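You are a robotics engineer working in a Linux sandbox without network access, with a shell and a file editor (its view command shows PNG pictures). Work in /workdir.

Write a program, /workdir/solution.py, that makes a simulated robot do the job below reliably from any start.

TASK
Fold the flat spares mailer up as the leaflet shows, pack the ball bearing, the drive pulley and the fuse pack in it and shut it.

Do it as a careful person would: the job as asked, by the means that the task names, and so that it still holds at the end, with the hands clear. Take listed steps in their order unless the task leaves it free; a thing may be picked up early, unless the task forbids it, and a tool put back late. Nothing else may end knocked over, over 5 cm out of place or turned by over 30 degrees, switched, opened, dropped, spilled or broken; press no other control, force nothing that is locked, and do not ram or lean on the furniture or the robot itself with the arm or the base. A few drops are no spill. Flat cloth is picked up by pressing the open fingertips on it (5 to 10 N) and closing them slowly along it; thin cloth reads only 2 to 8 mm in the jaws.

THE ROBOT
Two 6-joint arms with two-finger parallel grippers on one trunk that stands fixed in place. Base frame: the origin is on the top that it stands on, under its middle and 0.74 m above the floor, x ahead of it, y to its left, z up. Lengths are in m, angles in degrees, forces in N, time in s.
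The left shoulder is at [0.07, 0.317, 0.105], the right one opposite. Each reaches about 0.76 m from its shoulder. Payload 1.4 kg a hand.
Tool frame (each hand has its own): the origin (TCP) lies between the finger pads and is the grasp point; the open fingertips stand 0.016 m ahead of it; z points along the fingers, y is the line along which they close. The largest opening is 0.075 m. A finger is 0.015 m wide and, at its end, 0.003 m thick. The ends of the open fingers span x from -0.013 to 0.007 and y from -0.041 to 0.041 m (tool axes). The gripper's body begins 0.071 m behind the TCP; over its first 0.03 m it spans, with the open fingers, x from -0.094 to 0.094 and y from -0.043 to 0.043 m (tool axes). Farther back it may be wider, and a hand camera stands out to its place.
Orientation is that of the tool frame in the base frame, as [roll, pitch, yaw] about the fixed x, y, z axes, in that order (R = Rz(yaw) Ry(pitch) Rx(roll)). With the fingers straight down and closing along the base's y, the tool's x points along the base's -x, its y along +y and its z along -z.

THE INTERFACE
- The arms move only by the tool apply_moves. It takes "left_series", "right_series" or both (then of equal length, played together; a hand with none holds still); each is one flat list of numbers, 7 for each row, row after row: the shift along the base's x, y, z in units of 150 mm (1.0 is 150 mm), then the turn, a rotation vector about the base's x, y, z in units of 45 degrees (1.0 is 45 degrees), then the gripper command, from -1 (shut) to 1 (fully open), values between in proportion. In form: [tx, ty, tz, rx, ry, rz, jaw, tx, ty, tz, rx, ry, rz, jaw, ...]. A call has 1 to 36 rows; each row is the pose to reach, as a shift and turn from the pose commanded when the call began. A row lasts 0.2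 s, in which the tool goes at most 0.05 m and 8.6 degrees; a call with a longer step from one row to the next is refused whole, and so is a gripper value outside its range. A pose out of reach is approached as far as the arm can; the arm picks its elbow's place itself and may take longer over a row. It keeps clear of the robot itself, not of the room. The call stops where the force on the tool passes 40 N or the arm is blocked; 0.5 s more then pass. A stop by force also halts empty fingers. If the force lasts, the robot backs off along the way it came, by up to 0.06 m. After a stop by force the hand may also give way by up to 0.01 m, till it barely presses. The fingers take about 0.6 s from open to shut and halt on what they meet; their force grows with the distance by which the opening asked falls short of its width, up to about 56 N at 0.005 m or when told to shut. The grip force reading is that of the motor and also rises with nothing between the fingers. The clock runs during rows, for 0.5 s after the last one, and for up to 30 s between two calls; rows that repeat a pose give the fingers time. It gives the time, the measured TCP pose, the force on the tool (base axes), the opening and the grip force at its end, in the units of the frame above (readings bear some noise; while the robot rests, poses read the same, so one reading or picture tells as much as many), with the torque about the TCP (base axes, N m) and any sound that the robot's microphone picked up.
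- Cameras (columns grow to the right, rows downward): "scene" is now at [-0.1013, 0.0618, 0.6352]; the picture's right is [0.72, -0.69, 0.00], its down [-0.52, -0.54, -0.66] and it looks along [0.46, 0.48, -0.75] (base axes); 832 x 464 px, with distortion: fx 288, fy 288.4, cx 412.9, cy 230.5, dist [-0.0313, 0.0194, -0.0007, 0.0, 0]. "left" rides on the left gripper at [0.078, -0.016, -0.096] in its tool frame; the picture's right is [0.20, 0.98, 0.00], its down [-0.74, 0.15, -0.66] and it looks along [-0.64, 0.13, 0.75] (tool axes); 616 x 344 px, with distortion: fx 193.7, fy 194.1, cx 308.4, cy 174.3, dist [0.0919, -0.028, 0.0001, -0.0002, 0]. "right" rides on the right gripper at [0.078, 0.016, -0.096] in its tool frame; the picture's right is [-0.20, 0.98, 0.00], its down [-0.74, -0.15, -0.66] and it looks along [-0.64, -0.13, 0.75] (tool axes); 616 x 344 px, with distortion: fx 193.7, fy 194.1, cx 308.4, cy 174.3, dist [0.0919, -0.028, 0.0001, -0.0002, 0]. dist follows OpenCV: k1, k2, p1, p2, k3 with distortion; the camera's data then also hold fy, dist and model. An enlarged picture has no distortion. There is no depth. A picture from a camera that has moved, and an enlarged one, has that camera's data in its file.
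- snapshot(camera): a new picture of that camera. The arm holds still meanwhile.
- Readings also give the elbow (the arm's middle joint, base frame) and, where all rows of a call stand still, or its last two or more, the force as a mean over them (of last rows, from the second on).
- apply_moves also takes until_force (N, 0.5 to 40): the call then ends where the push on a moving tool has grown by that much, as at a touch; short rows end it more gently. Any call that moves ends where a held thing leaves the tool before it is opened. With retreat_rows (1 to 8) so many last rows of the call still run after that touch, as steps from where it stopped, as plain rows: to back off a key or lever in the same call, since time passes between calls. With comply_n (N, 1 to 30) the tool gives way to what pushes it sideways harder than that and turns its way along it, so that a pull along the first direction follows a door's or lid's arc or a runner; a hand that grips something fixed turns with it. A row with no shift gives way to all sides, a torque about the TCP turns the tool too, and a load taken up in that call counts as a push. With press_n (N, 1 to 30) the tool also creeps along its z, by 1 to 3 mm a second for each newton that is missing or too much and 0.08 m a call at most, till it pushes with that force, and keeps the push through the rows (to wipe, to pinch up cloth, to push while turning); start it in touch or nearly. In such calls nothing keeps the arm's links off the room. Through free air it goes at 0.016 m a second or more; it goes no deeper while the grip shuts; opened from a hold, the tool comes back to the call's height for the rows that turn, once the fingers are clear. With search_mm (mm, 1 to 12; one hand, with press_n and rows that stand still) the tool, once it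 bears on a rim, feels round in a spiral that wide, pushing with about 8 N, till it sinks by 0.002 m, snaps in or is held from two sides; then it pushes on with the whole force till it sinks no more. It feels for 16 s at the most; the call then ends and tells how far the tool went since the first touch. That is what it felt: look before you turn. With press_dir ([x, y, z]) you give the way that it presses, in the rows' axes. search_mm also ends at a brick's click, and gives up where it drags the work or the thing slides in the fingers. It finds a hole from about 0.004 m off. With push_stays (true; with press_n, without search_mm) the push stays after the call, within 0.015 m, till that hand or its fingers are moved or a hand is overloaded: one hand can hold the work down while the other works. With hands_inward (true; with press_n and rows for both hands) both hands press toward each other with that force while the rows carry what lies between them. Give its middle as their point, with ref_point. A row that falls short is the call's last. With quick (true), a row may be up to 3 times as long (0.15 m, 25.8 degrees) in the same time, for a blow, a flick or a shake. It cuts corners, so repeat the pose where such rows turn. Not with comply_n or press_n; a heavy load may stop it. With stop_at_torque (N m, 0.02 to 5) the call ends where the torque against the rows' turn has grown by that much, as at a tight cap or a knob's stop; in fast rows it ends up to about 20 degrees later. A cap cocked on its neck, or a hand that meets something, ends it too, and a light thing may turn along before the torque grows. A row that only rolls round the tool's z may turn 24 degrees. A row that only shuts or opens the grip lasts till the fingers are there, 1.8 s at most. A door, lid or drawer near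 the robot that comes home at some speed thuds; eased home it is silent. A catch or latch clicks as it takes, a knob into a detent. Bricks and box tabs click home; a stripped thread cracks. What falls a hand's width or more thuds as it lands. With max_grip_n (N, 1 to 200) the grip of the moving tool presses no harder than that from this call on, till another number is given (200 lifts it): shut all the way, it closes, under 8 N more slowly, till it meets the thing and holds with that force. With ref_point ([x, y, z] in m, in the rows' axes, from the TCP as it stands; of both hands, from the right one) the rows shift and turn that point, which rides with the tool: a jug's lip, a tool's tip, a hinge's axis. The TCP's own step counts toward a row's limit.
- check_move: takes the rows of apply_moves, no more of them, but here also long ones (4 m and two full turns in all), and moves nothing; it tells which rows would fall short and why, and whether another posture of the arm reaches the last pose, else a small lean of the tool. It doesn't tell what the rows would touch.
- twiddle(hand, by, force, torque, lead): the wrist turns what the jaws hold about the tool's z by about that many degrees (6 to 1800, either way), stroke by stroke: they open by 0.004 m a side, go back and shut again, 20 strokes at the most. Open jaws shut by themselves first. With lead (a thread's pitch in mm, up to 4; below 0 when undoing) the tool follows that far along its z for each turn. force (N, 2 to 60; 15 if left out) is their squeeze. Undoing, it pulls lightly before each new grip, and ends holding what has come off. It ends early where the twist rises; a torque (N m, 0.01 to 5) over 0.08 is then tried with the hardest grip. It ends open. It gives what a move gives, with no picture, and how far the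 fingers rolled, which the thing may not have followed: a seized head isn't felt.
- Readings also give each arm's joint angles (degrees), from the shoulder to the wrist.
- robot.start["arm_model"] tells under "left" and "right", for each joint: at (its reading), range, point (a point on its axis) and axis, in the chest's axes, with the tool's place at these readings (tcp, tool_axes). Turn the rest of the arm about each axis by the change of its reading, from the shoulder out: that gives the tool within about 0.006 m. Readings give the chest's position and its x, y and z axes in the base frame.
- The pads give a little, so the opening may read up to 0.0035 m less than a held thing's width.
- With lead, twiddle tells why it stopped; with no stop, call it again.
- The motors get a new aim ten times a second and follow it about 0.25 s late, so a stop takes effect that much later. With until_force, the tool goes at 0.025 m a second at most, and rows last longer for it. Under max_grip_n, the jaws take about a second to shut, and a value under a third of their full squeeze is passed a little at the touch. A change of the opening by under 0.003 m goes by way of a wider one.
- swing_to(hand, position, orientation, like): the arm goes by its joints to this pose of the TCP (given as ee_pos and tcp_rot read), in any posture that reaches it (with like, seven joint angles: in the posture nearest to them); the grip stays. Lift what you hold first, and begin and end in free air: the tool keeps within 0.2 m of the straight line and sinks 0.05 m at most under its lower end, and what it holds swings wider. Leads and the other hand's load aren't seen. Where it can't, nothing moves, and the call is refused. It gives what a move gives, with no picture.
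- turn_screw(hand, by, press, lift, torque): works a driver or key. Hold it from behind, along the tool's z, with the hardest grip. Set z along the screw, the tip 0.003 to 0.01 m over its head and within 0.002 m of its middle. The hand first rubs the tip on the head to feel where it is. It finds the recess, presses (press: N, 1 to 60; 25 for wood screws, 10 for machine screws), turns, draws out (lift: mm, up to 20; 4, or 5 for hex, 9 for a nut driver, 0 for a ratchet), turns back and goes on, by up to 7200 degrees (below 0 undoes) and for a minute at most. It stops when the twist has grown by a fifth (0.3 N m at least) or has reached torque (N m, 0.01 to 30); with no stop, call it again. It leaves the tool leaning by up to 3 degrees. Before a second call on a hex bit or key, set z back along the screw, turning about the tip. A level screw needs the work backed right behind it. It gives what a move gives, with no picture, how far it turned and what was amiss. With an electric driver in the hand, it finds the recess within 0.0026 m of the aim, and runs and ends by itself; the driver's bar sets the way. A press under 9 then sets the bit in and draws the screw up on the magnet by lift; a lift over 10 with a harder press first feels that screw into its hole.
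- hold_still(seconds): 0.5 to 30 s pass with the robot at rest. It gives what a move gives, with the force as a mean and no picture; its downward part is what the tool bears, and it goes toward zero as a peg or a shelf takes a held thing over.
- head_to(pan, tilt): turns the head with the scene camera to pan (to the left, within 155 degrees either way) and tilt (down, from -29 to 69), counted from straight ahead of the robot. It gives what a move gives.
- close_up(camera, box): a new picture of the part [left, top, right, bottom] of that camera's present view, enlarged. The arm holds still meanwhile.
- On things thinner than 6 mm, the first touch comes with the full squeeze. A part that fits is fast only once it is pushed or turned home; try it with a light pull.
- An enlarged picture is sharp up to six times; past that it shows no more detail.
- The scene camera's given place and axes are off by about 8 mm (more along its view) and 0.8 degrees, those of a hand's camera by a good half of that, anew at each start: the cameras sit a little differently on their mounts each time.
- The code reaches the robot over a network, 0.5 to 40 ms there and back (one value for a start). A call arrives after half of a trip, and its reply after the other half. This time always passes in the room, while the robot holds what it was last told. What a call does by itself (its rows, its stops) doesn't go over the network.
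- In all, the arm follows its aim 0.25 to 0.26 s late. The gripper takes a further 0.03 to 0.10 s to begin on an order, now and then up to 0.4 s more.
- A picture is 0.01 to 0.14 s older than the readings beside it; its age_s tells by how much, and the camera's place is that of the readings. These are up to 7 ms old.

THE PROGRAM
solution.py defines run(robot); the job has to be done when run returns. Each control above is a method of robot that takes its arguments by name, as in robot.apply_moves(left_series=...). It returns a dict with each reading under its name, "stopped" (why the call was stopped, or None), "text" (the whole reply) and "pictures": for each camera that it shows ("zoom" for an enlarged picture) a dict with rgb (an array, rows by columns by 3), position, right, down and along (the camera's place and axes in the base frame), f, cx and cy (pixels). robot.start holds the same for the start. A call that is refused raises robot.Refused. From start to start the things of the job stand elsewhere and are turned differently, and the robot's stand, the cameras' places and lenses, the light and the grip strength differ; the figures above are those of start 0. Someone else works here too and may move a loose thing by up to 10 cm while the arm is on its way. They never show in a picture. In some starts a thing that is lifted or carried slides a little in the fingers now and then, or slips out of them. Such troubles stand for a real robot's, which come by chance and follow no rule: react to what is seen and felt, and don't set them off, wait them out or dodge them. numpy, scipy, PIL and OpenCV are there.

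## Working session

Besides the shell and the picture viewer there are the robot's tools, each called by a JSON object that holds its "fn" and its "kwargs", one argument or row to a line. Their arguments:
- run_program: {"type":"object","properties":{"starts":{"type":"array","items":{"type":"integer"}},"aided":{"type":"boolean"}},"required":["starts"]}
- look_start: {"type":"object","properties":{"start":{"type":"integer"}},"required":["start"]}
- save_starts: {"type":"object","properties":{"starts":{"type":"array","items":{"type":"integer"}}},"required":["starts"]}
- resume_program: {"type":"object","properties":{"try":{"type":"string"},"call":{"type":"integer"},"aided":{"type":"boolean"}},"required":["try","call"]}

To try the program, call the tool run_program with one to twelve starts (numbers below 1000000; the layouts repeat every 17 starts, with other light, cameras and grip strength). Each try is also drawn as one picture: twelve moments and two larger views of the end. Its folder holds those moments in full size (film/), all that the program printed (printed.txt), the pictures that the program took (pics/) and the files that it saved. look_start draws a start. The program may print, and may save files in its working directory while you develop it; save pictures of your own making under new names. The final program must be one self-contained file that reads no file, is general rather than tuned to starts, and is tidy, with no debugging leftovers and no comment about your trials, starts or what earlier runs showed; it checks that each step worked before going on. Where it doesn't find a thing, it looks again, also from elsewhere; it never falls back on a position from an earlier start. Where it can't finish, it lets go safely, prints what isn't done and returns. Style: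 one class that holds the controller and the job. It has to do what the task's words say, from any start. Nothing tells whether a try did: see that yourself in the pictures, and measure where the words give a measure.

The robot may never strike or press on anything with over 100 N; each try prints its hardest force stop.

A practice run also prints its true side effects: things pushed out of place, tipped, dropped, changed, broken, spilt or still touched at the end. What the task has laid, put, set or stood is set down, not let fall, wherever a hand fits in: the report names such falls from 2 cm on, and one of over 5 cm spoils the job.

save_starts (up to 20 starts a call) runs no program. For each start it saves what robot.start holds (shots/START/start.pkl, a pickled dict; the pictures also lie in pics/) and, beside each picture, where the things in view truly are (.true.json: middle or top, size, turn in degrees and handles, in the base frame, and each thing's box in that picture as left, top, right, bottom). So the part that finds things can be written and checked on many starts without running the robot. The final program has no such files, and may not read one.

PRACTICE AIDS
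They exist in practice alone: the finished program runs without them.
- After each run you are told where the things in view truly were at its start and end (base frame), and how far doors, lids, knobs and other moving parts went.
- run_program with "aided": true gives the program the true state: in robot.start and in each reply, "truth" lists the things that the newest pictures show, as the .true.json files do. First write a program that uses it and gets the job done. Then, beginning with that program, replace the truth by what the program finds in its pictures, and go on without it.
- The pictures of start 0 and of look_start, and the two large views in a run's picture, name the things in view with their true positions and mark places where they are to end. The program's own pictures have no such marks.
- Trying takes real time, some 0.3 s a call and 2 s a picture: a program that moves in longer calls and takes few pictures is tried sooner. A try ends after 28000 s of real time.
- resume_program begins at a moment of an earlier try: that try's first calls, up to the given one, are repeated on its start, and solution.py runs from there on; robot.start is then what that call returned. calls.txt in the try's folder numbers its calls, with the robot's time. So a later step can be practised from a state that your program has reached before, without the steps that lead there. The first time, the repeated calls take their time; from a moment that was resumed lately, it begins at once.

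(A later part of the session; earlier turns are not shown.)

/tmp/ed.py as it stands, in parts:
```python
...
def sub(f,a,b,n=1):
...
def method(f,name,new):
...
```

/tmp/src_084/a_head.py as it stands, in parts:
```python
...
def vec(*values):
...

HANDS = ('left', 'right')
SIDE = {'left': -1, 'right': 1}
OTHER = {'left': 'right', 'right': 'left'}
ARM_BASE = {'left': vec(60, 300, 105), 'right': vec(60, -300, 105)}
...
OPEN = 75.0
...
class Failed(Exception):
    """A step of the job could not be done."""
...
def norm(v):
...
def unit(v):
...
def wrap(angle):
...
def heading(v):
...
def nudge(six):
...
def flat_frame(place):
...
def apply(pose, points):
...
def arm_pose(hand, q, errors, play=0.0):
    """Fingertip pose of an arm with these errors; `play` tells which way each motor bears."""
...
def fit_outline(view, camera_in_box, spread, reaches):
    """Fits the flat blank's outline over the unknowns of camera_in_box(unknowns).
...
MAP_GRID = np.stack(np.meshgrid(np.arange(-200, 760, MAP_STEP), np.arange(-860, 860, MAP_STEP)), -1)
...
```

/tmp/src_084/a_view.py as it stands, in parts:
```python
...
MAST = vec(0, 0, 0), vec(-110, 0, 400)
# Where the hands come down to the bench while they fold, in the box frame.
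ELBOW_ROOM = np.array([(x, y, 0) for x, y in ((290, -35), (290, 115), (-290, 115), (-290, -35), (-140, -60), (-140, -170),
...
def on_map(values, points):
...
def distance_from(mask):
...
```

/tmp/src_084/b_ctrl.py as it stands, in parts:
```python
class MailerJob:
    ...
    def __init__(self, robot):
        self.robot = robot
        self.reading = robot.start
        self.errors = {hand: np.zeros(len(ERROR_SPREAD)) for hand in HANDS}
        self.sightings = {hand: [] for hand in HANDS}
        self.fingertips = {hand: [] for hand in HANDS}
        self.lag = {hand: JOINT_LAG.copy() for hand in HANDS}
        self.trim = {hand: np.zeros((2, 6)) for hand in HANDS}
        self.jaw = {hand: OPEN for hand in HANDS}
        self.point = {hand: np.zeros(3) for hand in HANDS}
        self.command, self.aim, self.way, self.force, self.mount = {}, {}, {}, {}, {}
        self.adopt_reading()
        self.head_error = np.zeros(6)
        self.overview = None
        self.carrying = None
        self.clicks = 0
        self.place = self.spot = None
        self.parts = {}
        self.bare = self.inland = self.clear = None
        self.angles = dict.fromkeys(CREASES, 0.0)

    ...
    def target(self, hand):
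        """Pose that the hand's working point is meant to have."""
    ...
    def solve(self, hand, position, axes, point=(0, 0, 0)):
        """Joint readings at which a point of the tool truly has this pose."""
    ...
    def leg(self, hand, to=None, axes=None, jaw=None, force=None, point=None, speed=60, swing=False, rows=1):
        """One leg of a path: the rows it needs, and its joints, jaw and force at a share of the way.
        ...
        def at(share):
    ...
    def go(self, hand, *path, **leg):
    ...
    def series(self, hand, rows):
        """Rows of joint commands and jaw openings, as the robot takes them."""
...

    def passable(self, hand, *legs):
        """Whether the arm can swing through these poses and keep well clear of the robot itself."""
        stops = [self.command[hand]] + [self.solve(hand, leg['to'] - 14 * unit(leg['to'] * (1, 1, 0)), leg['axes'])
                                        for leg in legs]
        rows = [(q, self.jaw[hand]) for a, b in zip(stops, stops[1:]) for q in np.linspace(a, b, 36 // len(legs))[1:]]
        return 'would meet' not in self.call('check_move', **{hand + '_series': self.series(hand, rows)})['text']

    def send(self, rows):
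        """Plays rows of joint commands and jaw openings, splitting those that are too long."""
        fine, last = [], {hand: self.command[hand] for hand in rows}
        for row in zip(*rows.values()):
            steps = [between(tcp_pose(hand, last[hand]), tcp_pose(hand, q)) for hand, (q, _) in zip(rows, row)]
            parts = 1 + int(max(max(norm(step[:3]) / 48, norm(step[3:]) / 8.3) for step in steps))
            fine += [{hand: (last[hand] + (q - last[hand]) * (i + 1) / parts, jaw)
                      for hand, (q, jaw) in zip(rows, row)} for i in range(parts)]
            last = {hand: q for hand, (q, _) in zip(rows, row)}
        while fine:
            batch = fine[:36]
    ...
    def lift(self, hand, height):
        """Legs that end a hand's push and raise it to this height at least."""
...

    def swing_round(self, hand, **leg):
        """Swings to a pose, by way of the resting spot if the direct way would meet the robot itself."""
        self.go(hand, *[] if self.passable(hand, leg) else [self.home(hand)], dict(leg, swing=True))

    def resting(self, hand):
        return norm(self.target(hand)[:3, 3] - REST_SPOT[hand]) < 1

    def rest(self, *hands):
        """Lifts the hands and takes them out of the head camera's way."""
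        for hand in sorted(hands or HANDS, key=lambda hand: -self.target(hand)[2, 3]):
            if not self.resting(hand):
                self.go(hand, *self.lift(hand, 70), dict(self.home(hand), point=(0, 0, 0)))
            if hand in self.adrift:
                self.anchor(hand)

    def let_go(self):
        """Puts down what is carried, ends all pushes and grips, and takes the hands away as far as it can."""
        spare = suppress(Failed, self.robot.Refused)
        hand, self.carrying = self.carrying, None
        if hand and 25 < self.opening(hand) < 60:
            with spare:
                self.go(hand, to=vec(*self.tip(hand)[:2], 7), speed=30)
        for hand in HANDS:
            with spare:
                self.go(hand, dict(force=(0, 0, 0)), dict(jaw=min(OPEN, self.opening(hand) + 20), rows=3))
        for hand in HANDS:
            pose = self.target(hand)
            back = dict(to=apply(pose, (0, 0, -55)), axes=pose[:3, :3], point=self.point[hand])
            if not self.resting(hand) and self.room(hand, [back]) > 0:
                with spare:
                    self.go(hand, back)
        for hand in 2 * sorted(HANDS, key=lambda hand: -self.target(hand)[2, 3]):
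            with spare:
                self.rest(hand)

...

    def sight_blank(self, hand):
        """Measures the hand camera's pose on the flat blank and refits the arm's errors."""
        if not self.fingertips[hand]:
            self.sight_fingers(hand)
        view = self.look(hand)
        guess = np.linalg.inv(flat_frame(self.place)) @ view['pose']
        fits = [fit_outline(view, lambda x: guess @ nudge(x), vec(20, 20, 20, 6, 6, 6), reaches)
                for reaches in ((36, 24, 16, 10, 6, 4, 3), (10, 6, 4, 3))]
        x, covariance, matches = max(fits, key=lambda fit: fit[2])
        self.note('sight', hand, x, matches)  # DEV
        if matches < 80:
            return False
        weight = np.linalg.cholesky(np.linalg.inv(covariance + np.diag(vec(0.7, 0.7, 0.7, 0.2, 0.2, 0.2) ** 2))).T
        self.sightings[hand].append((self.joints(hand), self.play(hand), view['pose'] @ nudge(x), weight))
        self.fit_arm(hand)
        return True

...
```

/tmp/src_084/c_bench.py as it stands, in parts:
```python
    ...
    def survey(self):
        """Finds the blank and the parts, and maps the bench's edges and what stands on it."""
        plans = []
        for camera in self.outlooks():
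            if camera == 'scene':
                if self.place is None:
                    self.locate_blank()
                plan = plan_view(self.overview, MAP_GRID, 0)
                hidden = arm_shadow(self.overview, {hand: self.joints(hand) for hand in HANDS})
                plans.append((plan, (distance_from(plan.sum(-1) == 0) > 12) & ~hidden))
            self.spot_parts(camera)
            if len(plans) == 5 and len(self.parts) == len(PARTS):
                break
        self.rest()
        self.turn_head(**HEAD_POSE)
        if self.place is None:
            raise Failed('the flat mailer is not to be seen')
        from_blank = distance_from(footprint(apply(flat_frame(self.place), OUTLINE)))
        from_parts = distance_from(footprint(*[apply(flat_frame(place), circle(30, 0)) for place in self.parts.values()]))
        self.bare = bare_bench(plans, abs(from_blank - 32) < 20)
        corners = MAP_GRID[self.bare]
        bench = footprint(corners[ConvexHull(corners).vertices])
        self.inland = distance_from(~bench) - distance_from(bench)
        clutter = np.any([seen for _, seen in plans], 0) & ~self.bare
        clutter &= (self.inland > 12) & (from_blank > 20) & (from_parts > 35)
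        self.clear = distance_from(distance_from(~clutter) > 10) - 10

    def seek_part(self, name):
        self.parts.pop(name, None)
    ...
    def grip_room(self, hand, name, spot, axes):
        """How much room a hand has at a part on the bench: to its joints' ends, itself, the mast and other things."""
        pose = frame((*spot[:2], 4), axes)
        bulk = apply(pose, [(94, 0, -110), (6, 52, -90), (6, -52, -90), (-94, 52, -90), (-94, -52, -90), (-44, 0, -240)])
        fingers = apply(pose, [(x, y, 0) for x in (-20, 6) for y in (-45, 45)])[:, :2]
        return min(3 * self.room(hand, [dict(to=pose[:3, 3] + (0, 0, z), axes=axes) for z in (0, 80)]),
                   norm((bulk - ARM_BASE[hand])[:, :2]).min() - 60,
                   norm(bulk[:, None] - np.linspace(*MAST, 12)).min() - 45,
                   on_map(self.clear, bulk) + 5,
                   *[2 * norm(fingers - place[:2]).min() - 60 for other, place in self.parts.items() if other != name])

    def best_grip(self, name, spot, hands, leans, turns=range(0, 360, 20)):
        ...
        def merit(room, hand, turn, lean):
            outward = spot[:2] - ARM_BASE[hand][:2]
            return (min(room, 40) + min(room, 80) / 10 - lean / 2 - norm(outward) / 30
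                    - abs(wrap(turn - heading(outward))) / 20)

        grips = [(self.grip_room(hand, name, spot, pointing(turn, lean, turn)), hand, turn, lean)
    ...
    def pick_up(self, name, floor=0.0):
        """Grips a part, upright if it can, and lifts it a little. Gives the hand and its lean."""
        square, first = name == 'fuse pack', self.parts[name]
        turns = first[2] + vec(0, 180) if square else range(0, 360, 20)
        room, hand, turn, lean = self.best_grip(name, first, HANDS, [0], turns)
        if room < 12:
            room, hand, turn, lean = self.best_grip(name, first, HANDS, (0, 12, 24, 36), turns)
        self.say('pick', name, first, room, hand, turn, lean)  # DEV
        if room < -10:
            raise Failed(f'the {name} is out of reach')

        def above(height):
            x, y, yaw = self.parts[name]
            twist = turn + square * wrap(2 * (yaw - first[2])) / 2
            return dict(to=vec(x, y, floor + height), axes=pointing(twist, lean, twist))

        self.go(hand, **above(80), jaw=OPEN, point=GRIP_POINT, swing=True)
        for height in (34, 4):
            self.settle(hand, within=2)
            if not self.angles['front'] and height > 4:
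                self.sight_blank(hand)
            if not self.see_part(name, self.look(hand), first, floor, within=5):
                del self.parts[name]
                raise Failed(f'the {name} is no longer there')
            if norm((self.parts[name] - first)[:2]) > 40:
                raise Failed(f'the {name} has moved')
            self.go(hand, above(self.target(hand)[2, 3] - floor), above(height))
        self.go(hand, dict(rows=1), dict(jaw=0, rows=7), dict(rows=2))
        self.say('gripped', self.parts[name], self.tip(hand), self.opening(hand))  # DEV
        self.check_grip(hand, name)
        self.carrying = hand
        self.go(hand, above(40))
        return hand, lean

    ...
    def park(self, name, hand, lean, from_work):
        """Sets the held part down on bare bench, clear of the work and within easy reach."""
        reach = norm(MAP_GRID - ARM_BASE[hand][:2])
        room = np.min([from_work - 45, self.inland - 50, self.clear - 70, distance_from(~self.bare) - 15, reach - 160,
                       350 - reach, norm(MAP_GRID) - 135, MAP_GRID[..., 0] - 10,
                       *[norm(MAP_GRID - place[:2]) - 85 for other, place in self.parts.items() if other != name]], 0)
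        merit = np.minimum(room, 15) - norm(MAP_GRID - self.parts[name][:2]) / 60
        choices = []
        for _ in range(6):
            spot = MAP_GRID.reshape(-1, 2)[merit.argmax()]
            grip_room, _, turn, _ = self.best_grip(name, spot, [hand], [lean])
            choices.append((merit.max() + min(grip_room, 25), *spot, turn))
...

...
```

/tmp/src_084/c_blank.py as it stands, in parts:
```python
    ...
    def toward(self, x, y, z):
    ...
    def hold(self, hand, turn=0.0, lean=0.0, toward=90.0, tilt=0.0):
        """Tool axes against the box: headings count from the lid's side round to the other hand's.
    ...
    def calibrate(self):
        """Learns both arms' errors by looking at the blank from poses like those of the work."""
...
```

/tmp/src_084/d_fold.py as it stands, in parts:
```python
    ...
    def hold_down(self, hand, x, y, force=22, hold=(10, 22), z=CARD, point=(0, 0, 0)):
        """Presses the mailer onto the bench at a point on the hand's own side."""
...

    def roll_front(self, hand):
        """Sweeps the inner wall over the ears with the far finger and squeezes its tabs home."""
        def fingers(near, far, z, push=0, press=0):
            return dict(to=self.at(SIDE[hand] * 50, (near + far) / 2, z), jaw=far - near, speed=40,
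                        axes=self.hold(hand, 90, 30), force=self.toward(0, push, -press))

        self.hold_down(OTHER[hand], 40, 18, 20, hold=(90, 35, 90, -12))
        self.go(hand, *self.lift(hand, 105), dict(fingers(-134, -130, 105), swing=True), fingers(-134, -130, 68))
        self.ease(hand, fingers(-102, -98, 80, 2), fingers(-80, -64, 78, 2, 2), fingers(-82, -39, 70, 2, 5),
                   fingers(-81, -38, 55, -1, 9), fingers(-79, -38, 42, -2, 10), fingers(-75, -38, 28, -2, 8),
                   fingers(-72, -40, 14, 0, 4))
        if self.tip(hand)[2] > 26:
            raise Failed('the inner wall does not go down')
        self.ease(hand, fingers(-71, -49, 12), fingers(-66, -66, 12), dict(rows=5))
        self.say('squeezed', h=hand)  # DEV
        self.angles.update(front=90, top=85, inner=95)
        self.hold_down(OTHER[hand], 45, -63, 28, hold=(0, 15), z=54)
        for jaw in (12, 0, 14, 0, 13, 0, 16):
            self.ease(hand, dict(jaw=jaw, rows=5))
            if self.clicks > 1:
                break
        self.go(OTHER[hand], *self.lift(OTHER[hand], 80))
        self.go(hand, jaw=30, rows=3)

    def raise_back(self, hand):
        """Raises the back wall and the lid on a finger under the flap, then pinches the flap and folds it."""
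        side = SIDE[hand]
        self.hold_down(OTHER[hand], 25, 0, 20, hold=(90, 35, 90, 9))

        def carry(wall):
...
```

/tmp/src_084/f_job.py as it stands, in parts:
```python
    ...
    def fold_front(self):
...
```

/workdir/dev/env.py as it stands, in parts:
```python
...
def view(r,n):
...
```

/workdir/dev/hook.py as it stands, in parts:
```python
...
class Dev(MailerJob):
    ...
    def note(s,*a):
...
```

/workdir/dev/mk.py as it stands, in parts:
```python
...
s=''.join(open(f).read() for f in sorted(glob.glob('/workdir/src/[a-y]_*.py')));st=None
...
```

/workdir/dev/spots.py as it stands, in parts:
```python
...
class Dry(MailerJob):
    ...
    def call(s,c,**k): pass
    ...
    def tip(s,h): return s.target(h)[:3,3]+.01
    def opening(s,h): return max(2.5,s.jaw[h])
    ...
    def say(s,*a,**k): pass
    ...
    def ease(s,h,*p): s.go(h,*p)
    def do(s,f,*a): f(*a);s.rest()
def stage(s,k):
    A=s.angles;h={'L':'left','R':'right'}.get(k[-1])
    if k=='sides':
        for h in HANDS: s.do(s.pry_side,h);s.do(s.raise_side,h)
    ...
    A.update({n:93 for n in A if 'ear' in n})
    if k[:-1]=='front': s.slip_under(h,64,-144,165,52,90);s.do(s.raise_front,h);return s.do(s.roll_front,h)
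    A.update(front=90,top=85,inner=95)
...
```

View /tmp/s.png

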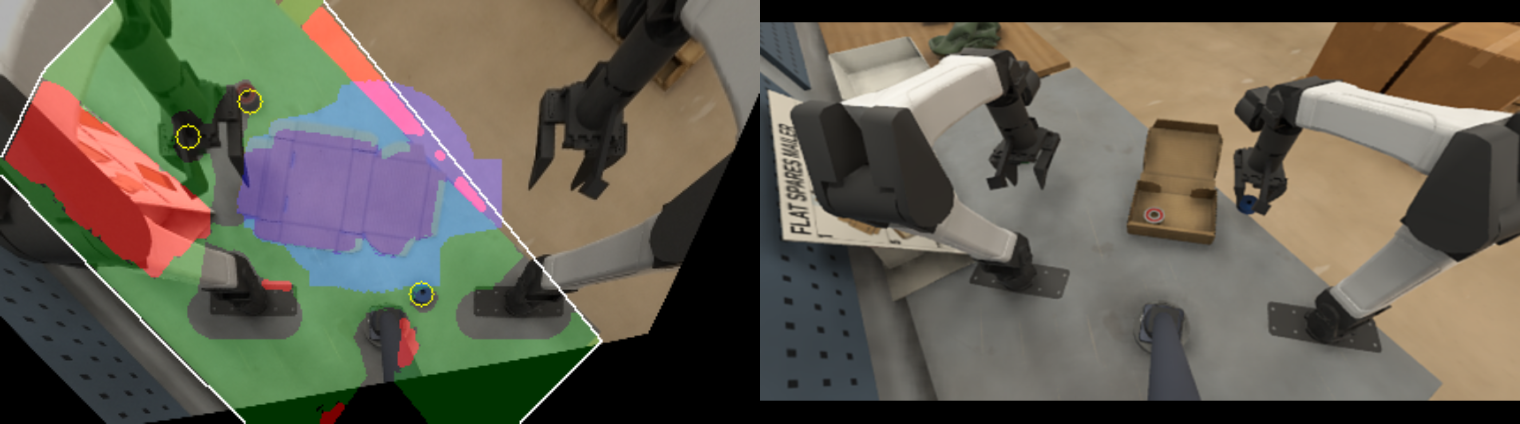

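```bash
cd /workdir; cat > /tmp/e.py <<'EOF'
exec(open('/workdir/dev/ed.py').read())
sub('dev/spots.py',"""    if k=='sides':""","""    if k=='calib':
        s.sight_blank=lambda h:s.sightings[h].append(0);return s.calibrate()
    if k=='pry': return [s.do(s.pry_side,h) for h in HANDS]
    if k[:-1]=='side' and h: return s.do(s.raise_side,h)
    if k[:3]=='ear' and h:
        A.update({f'{g} side':88 for g in HANDS});A.update({n:-22 for n in A if 'ear' in n});return s.do(s.fold_ear,h,{'b':'back','f':'front'}[k[3]])
    if k=='sides':""")
B='src/b_ctrl.py'
sub(B,'''    def sight_blank(self, hand):
        """Measures the hand camera's pose on the flat blank and refits the arm's errors."""
''','''    def sight_blank(self, hand, leeway=1.8):
        """Measures the hand camera's pose on the flat blank and, if that is plausible, refits the arm's errors."""
''')
sub(B,'''        guess = np.linalg.inv(flat_frame(self.place)) @ view['pose']
        fits = [fit_outline(view, lambda x: guess @ nudge(x), vec(20, 20, 20, 6, 6, 6), reaches)
                for reaches in ((36, 24, 16, 10, 6, 4, 3), (10, 6, 4, 3))]
        x, covariance, matches = max(fits, key=lambda fit: fit[2])
        self.note('sight', hand, x, matches)  # DEV
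        if matches < 80:
            return False
''','''        guess, spread = np.linalg.inv(flat_frame(self.place)) @ view['pose'], vec(20, 20, 20, 6, 6, 6)
        fits = [fit_outline(view, lambda x: guess @ nudge(x), spread, reaches)
                for reaches in ((36, 24, 16, 10, 6, 4, 3), (10, 6, 4, 3))]
        self.note('sight', hand, *[a for fit in fits for a in fit[::2]])  # DEV
        fits = [fit for fit in fits if fit[2] >= 80 and norm(fit[0] / spread) < leeway]
        if not fits:
            return False
        x, covariance, _ = max(fits, key=lambda fit: fit[2])
''')
sub('src/c_blank.py',"""                self.sight_blank(hand)
        if min""","""                self.sight_blank(hand, 0.7 if self.sightings[hand] else 1.9)
        if min""")
method(B,'passable','''
    def passable(self, hand, *legs):
        """Whether the arm can swing through these poses and keep well clear of the mast and of its own foot."""
        for body in (MAST[0], ARM_BASE[hand]):
            stops = [self.command[hand]]
            stops += [self.solve(hand, leg['to'] + 14 * unit((body - leg['to']) * (1, 1, 0)), leg['axes']) for leg in legs]
            rows = [(q, self.jaw[hand]) for a, b in zip(stops, stops[1:]) for q in np.linspace(a, b, 36 // len(legs))[1:]]
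            if 'would meet' in self.call('check_move', **{hand + '_series': self.series(hand, rows)})['text']:
                return False
        return True

    def berth(self, hand, start, end):
        """How far from what stands on the bench the hand keeps on its swing between two poses."""
        stops = [self.solve(hand, leg['to'], leg['axes']) for leg in (start, end)]
        return on_map(self.clear, np.vstack([apply(arm_pose(hand, q, self.errors[hand]), HAND_BULK)
                                             for q in np.linspace(*stops, 7)[1:]]))
''')
method(B,'swing_round','''
    def swing_round(self, hand, **leg):
        """Swings to a pose, by way of the resting spot if the robot itself or anything else is in the direct way."""
        pose, home = self.target(hand), self.home(hand)
        direct = self.berth(hand, dict(to=pose[:3, 3], axes=pose[:3, :3]), leg) >= min(10, self.berth(hand, home, leg))
        self.go(hand, *[] if direct and self.passable(hand, leg) else [home], dict(leg, swing=True))
''')
sub(B,'''            if not self.resting(hand):
                self.go(hand, *self.lift(hand, 70),''','''            if self.opening(hand) > self.jaw[hand] + 4:
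                self.go(hand, jaw=min(OPEN, self.opening(hand) + 20), rows=3)
            if not self.resting(hand):
                self.go(hand, *self.lift(hand, 70),''')
sub(B,'"""Lifts the hands and takes them out','"""Frees and lifts the hands and takes them out')
sub(B,'''        hand, self.carrying = self.carrying, None
        if hand and 25 < self.opening(hand) < 60:
            with spare:
                self.go(hand, to=vec(*self.tip(hand)[:2], 7), speed=30)
''','''        if self.carrying:
            hand, way_back = self.carrying
            with spare:
                if 25 < self.opening(hand) < 60:
                    self.go(hand, *self.lift(hand, 80), *way_back)
            self.carrying = None
''')
sub(B,'"""Puts down what is carried,','"""Puts back what is carried,')
sub(B,"        self.parts = {}\n","        self.parts = {}\n        self.grips_tried = []\n")
sub('src/a_view.py',"# Where the hands come","HAND_BULK = [(94, 0, -110), (6, 52, -90), (6, -52, -90), (-94, 52, -90), (-94, -52, -90), (-44, 0, -240)]\n# Where the hands come")
C='src/c_bench.py'
sub(C,"        self.carrying = hand\n","        self.carrying = hand, [dict(above(70), swing=True), above(15), dict(above(4), speed=25)]\n")
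sub(C,"apply(pose, [(94, 0, -110), (6, 52, -90), (6, -52, -90), (-94, 52, -90), (-94, -52, -90), (-44, 0, -240)])","apply(pose, HAND_BULK)")
sub(C,"on_map(self.clear, bulk) + 5,","self.berth(hand, self.home(hand), dict(to=pose[:3, 3], axes=axes)) + 5,")
sub(C,'''            return (min(room, 40) + min(room, 80) / 10 - lean / 2 - norm(outward) / 30
                    - abs(wrap(turn - heading(outward))) / 20)
''','''            in_vain = sum(norm((spot[:2] - place[:2])) < 15 and abs(wrap(turn - tried)) < 30
                          for place, tried in self.grips_tried)
            return (min(room, 40) + min(room, 80) / 10 - lean / 2 - norm(outward) / 30
                    - abs(wrap(turn - heading(outward))) / 20 - 12 * in_vain)
'''.replace("norm((spot[:2] - place[:2]))","norm(spot[:2] - place[:2])"))
sub(C,'''            raise Failed(f'the {name} is out of reach')
''','''            raise Failed(f'the {name} is out of reach')
        self.grips_tried.append((first, turn))
''')
sub(C,'''        self.clear = distance_from(distance_from(~clutter) > 10) - 10
''','''        self.clear = distance_from(distance_from(~clutter) > 10) - 10
        self.bare |= (from_blank < 20) | (from_parts < 20)
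''')
sub(C,"norm(MAP_GRID) - 135, MAP_GRID[..., 0] - 10,","norm(MAP_GRID * (1, 0.7)) - 135, MAP_GRID[..., 0] - 10,")
sub(C,"for _ in range(6):","for _ in range(8):")
D='src/d_fold.py'
method(D,'roll_front','''
    def roll_front(self, hand):
        """Sweeps the inner wall over the ears with the far finger and squeezes its tabs home."""
        def fingers(near, far, z, push=0, press=0):
            return dict(to=self.at(SIDE[hand] * 50, (near + far) / 2, z), jaw=far - near, speed=40,
                        axes=self.hold(hand, 90, 30), force=self.toward(0, push, -press))

        # The more the inner wall is bent already, the less it lifts the front wall.
        lag = np.interp(self.angles['top'] + self.angles['inner'], (62, 76, 95, 130, 170), (0, 13, 20, 20, 0))
        self.hold_down(OTHER[hand], 40, 18, 20, hold=(90, 35, 90, -12))
        self.go(hand, *self.lift(hand, 105), dict(fingers(-134, -130, 105), swing=True), fingers(-134, -130, 68))
        self.ease(hand, fingers(-102 - lag, -98 - lag, 80 - lag, 2), fingers(-80 - lag, -64 - lag, 78 - lag, 2, 2),
                  fingers(-82 - lag, -44 - lag, 70 - 0.7 * lag, 2, 5), fingers(-87 - lag, -37 - lag, 57 - 0.4 * lag, 1, 7),
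                  fingers(-79, -38, 43, -1, 9), fingers(-75, -38, 28, -2, 8), fingers(-72, -40, 14, 0, 4))
        if self.tip(hand)[2] > 26:
            raise Failed('the inner wall does not go down')
        self.ease(hand, fingers(-71, -49, 12), fingers(-66, -66, 12), dict(rows=5))
        self.say('squeezed', h=hand)  # DEV
        if self.opening(hand) > 30:
            raise Failed('the inner wall has jammed between the fingers')
        self.angles.update(front=90, top=85, inner=95)
        self.hold_down(OTHER[hand], 45, -63, 28, hold=(0, 15), z=54)
        for jaw in (12, 0, 14, 0, 13, 0, 16):
            self.ease(hand, dict(jaw=jaw, rows=5))
            if self.clicks > 1:
                break
        self.go(OTHER[hand], *self.lift(OTHER[hand], 80))
        self.go(hand, jaw=30, rows=3)
''')
EOF
python3 /tmp/e.py; grep -n "def on_map" -A5 src/a_view.py
G=$(python3 -c "print(' '.join(f'{x},{y},{w}' for x in (195,215,235,255,275) for y in range(50,126,15) for w in (-95,-88,-81,-74)))")
(OMP_NUM_THREADS=1 nice python3 dev/spots.py calib,pry,sideL,sideR,earbR,earfR,earbL,earfL $G > /tmp/spotsC.txt) > /tmp/spots.err 2>&1 &
cat > dev/x.py <<'EOF'


ONCE=False
def main(s):
    s.grips_tried=[];s.fold_front()
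EOF
Q=0 python3 dev/mk.py dev/x.py 084_start37 312; cat dev/mk.py
```

```text
76:def on_map(values, points):
77-    return sample(values, to_map(np.atleast_2d(points))).min()
78-
79-
80-def distance_from(mask):
81-    return MAP_STEP * cv2.distanceTransform((~mask).astype(np.uint8), cv2.DIST_L2, 5)
import sys,glob,pickle,zlib,base64,os
# mk.py exp.py [run call]
s=''.join(open(f).read() for f in sorted(glob.glob('/workdir/src/[a-y]_*.py')));st=None
if len(sys.argv)>2:
    f=open(glob.glob(f'/workdir/runs/{sys.argv[2]}*')[0]+'/states.pkl','rb')
    while f.peek(1):
        d=pickle.load(f)
        if d['n']==int(sys.argv[3]): st=base64.b64encode(zlib.compress(pickle.dumps(d))).decode()
    assert st
open('/workdir/solution.py','w').write(s+open('/workdir/dev/hook.py').read()+open(sys.argv[1]).read()+f'\nFIRST={int(os.environ.get("FROM",0))}\nQUIET={bool(os.environ.get("Q"))}\nSTATE={st!r}\n')
```

{"fn": "resume_program", "kwargs": {
  "try": "084_start37",
  "call": 312,
  "aided": true
}}

```text
start 37: the program ran to its end; ended at 730 s after 23 calls; force stops 0; side effects: none; picture: runs/085_start37/film.png
truly, at the start (base frame, m): flat spares mailer middle [0.251, -0.016, 0.002], turned 106.0 degrees; ball bearing middle [0.285, 0.24, 0.009], turned 78.0 degrees; flat spares mailer inside top [0.25, -0.017, 0.003], turned 106.0 degrees; drive pulley middle [0.282, -0.204, 0.009], turned -61.0 degrees; fuse pack middle [0.197, 0.356, 0.009], turned -122.0 degrees; flat spares mailer right front ear middle [0.31, 0.121, 0.002], turned to -0.0 degrees (shut 90.0, open 0.0); flat spares mailer left front ear middle [0.375, -0.101, 0.002], turned to -0.0 degrees (shut 90.0, open 0.0); flat spares mailer left side middle [0.283, -0.127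, 0.002], turned to 0.0 degrees (shut 90.0, open 0.0); flat spares mailer left back ear middle [0.194, -0.153, 0.002], turned to 0.0 degrees (shut 90.0, open 0.0); flat spares mailer right side middle [0.219, 0.095, 0.002], turned to 0.0 degrees (shut 90.0, open 0.0); flat spares mailer inner wall middle [0.393, 0.025, 0.002], turned to -0.0 degrees (shut 90.0, open 0.0); flat spares mailer wall top middle [0.367, 0.017, 0.002], turned to -0.0 degrees (shut 90.0, open 0.0); flat spares mailer front wall middle [0.341, 0.01, 0.002], turned to -0.0 degrees (shut 90.0, open 0.0); flat spares mailer left lid wing middle [0.104, -0.168, 0.002], turned to 0.0 degrees (shut 90.0, open 0.0); flat spares mailer back wall middle [0.162, -0.042, 0.002], turned to -0.0 degrees (shut 90.0, open 0.0); flat spares mailer right back ear middle [0.13, 0.069, 0.002], turned to 0.0 degrees (shut 90.0, open 0.0)
truly, at the end (base frame, m): flat spares mailer middle [0.28, 0.03, 0.002], turned -90.0 degrees; ball bearing middle [0.304, 0.403, 0.009], turned 119.0 degrees; flat spares mailer inside top [0.282, 0.03, 0.003], turned -90.0 degrees; drive pulley middle [0.3, -0.407, 0.009], turned -98.0 degrees; fuse pack middle [0.197, 0.356, 0.009], turned -122.0 degrees; flat spares mailer left side middle [0.28, 0.122, 0.026], turned to 89.0 degrees (shut 90.0, open 0.0); flat spares mailer left front ear middle [0.214, 0.093, 0.026], turned to 89.6 degrees (shut 90.0, open 0.0); flat spares mailer left back ear middle [0.345, 0.095, 0.026], turned to 91.9 degrees (shut 90.0, open 0.0); flat spares mailer right side middle [0.28, -0.061, 0.026], turned to 89.0 degrees (shut 90.0, open 0.0); flat spares mailer wall top middle [0.214, 0.03, 0.05], turned to 84.2 degrees (shut 90.0, open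 0.0); flat spares mailer left lid wing middle [0.464, 0.136, 0.0], turned to 0.1 degrees (shut 90.0, open 0.0); flat spares mailer inner wall middle [0.218, 0.03, 0.027], turned to 94.9 degrees (shut 90.0, open 0.0); flat spares mailer front wall middle [0.211, 0.03, 0.026], turned to 89.4 degrees (shut 90.0, open 0.0); flat spares mailer right front ear middle [0.214, -0.032, 0.026], turned to 89.6 degrees (shut 90.0, open 0.0); flat spares mailer right back ear middle [0.345, -0.034, 0.026], turned to 92.0 degrees (shut 90.0, open 0.0); flat spares mailer back wall middle [0.374, 0.03, 0.002], turned to -0.6 degrees (shut 90.0, open 0.0)
truly, parts that move: flat spares mailer right front ear turns from 90 (shut) to 0 (open) degrees: -0 at the start, -48.5 to 158.9 on the way, 89.6 at the end; flat spares mailer left front ear turns from 90 (shut) to 0 (open) degrees: -0 at the start, -36.5 to 158.3 on the way, 89.6 at the end; flat spares mailer left side turns from 90 (shut) to 0 (open) degrees: 0 at the start, 0 to 148.7 on the way, 89 at the end; flat spares mailer left back ear turns from 90 (shut) to 0 (open) degrees: 0 at the start, -36.5 to 155 on the way, 91.9 at the end; flat spares mailer right side turns from 90 (shut) to 0 (open) degrees: 0 at the start, 0 to 151.8 on the way, 89 at the end; flat spares mailer inner wall turns from 90 (shut) to 0 (open) degrees: -0 at the start, -0 to 130.7 on the way, 94.9 at the end; flat spares mailer wall top turns from 90 (shut) to 0 (open) degrees: -0 at the start, -0.1 to 84.6 on the way, 84.2 at the end; flat spares mailer front wall turns from 90 (shut) to 0 (open) degrees: -0 at the start, -0.2 to 90.7 on the way, 89.4 at the end
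```

```bash
cd /workdir; wc -l src/*.py; ls dev
```

```text
  343 src/a_head.py
  115 src/a_track.py
   94 src/a_view.py
  366 src/b_ctrl.py
  194 src/c_bench.py
  105 src/c_blank.py
  300 src/d_fold.py
  222 src/f_job.py
 1739 total
all.py
ang.py
best.py
cal1.pkl
cal1.py
cal2.py
cal3.pkl
cal3.py
cal4.py
cam.py
clr.py
dry.py
e1.py
e2.py
e3.py
e4.py
e5.py
e6.py
ed.py
env.py
final.py
fit.py
fr.py
full.py
hook.py
lay.py
lib.py
margin.py
mk.py
o.py
ov.py
sh.sh
sheet.py
spots.py
sum.sh
t.py
t1.py
tft.py
tr.py
true_poses.json
tshut.py
tv.py
x.py
y.py
```

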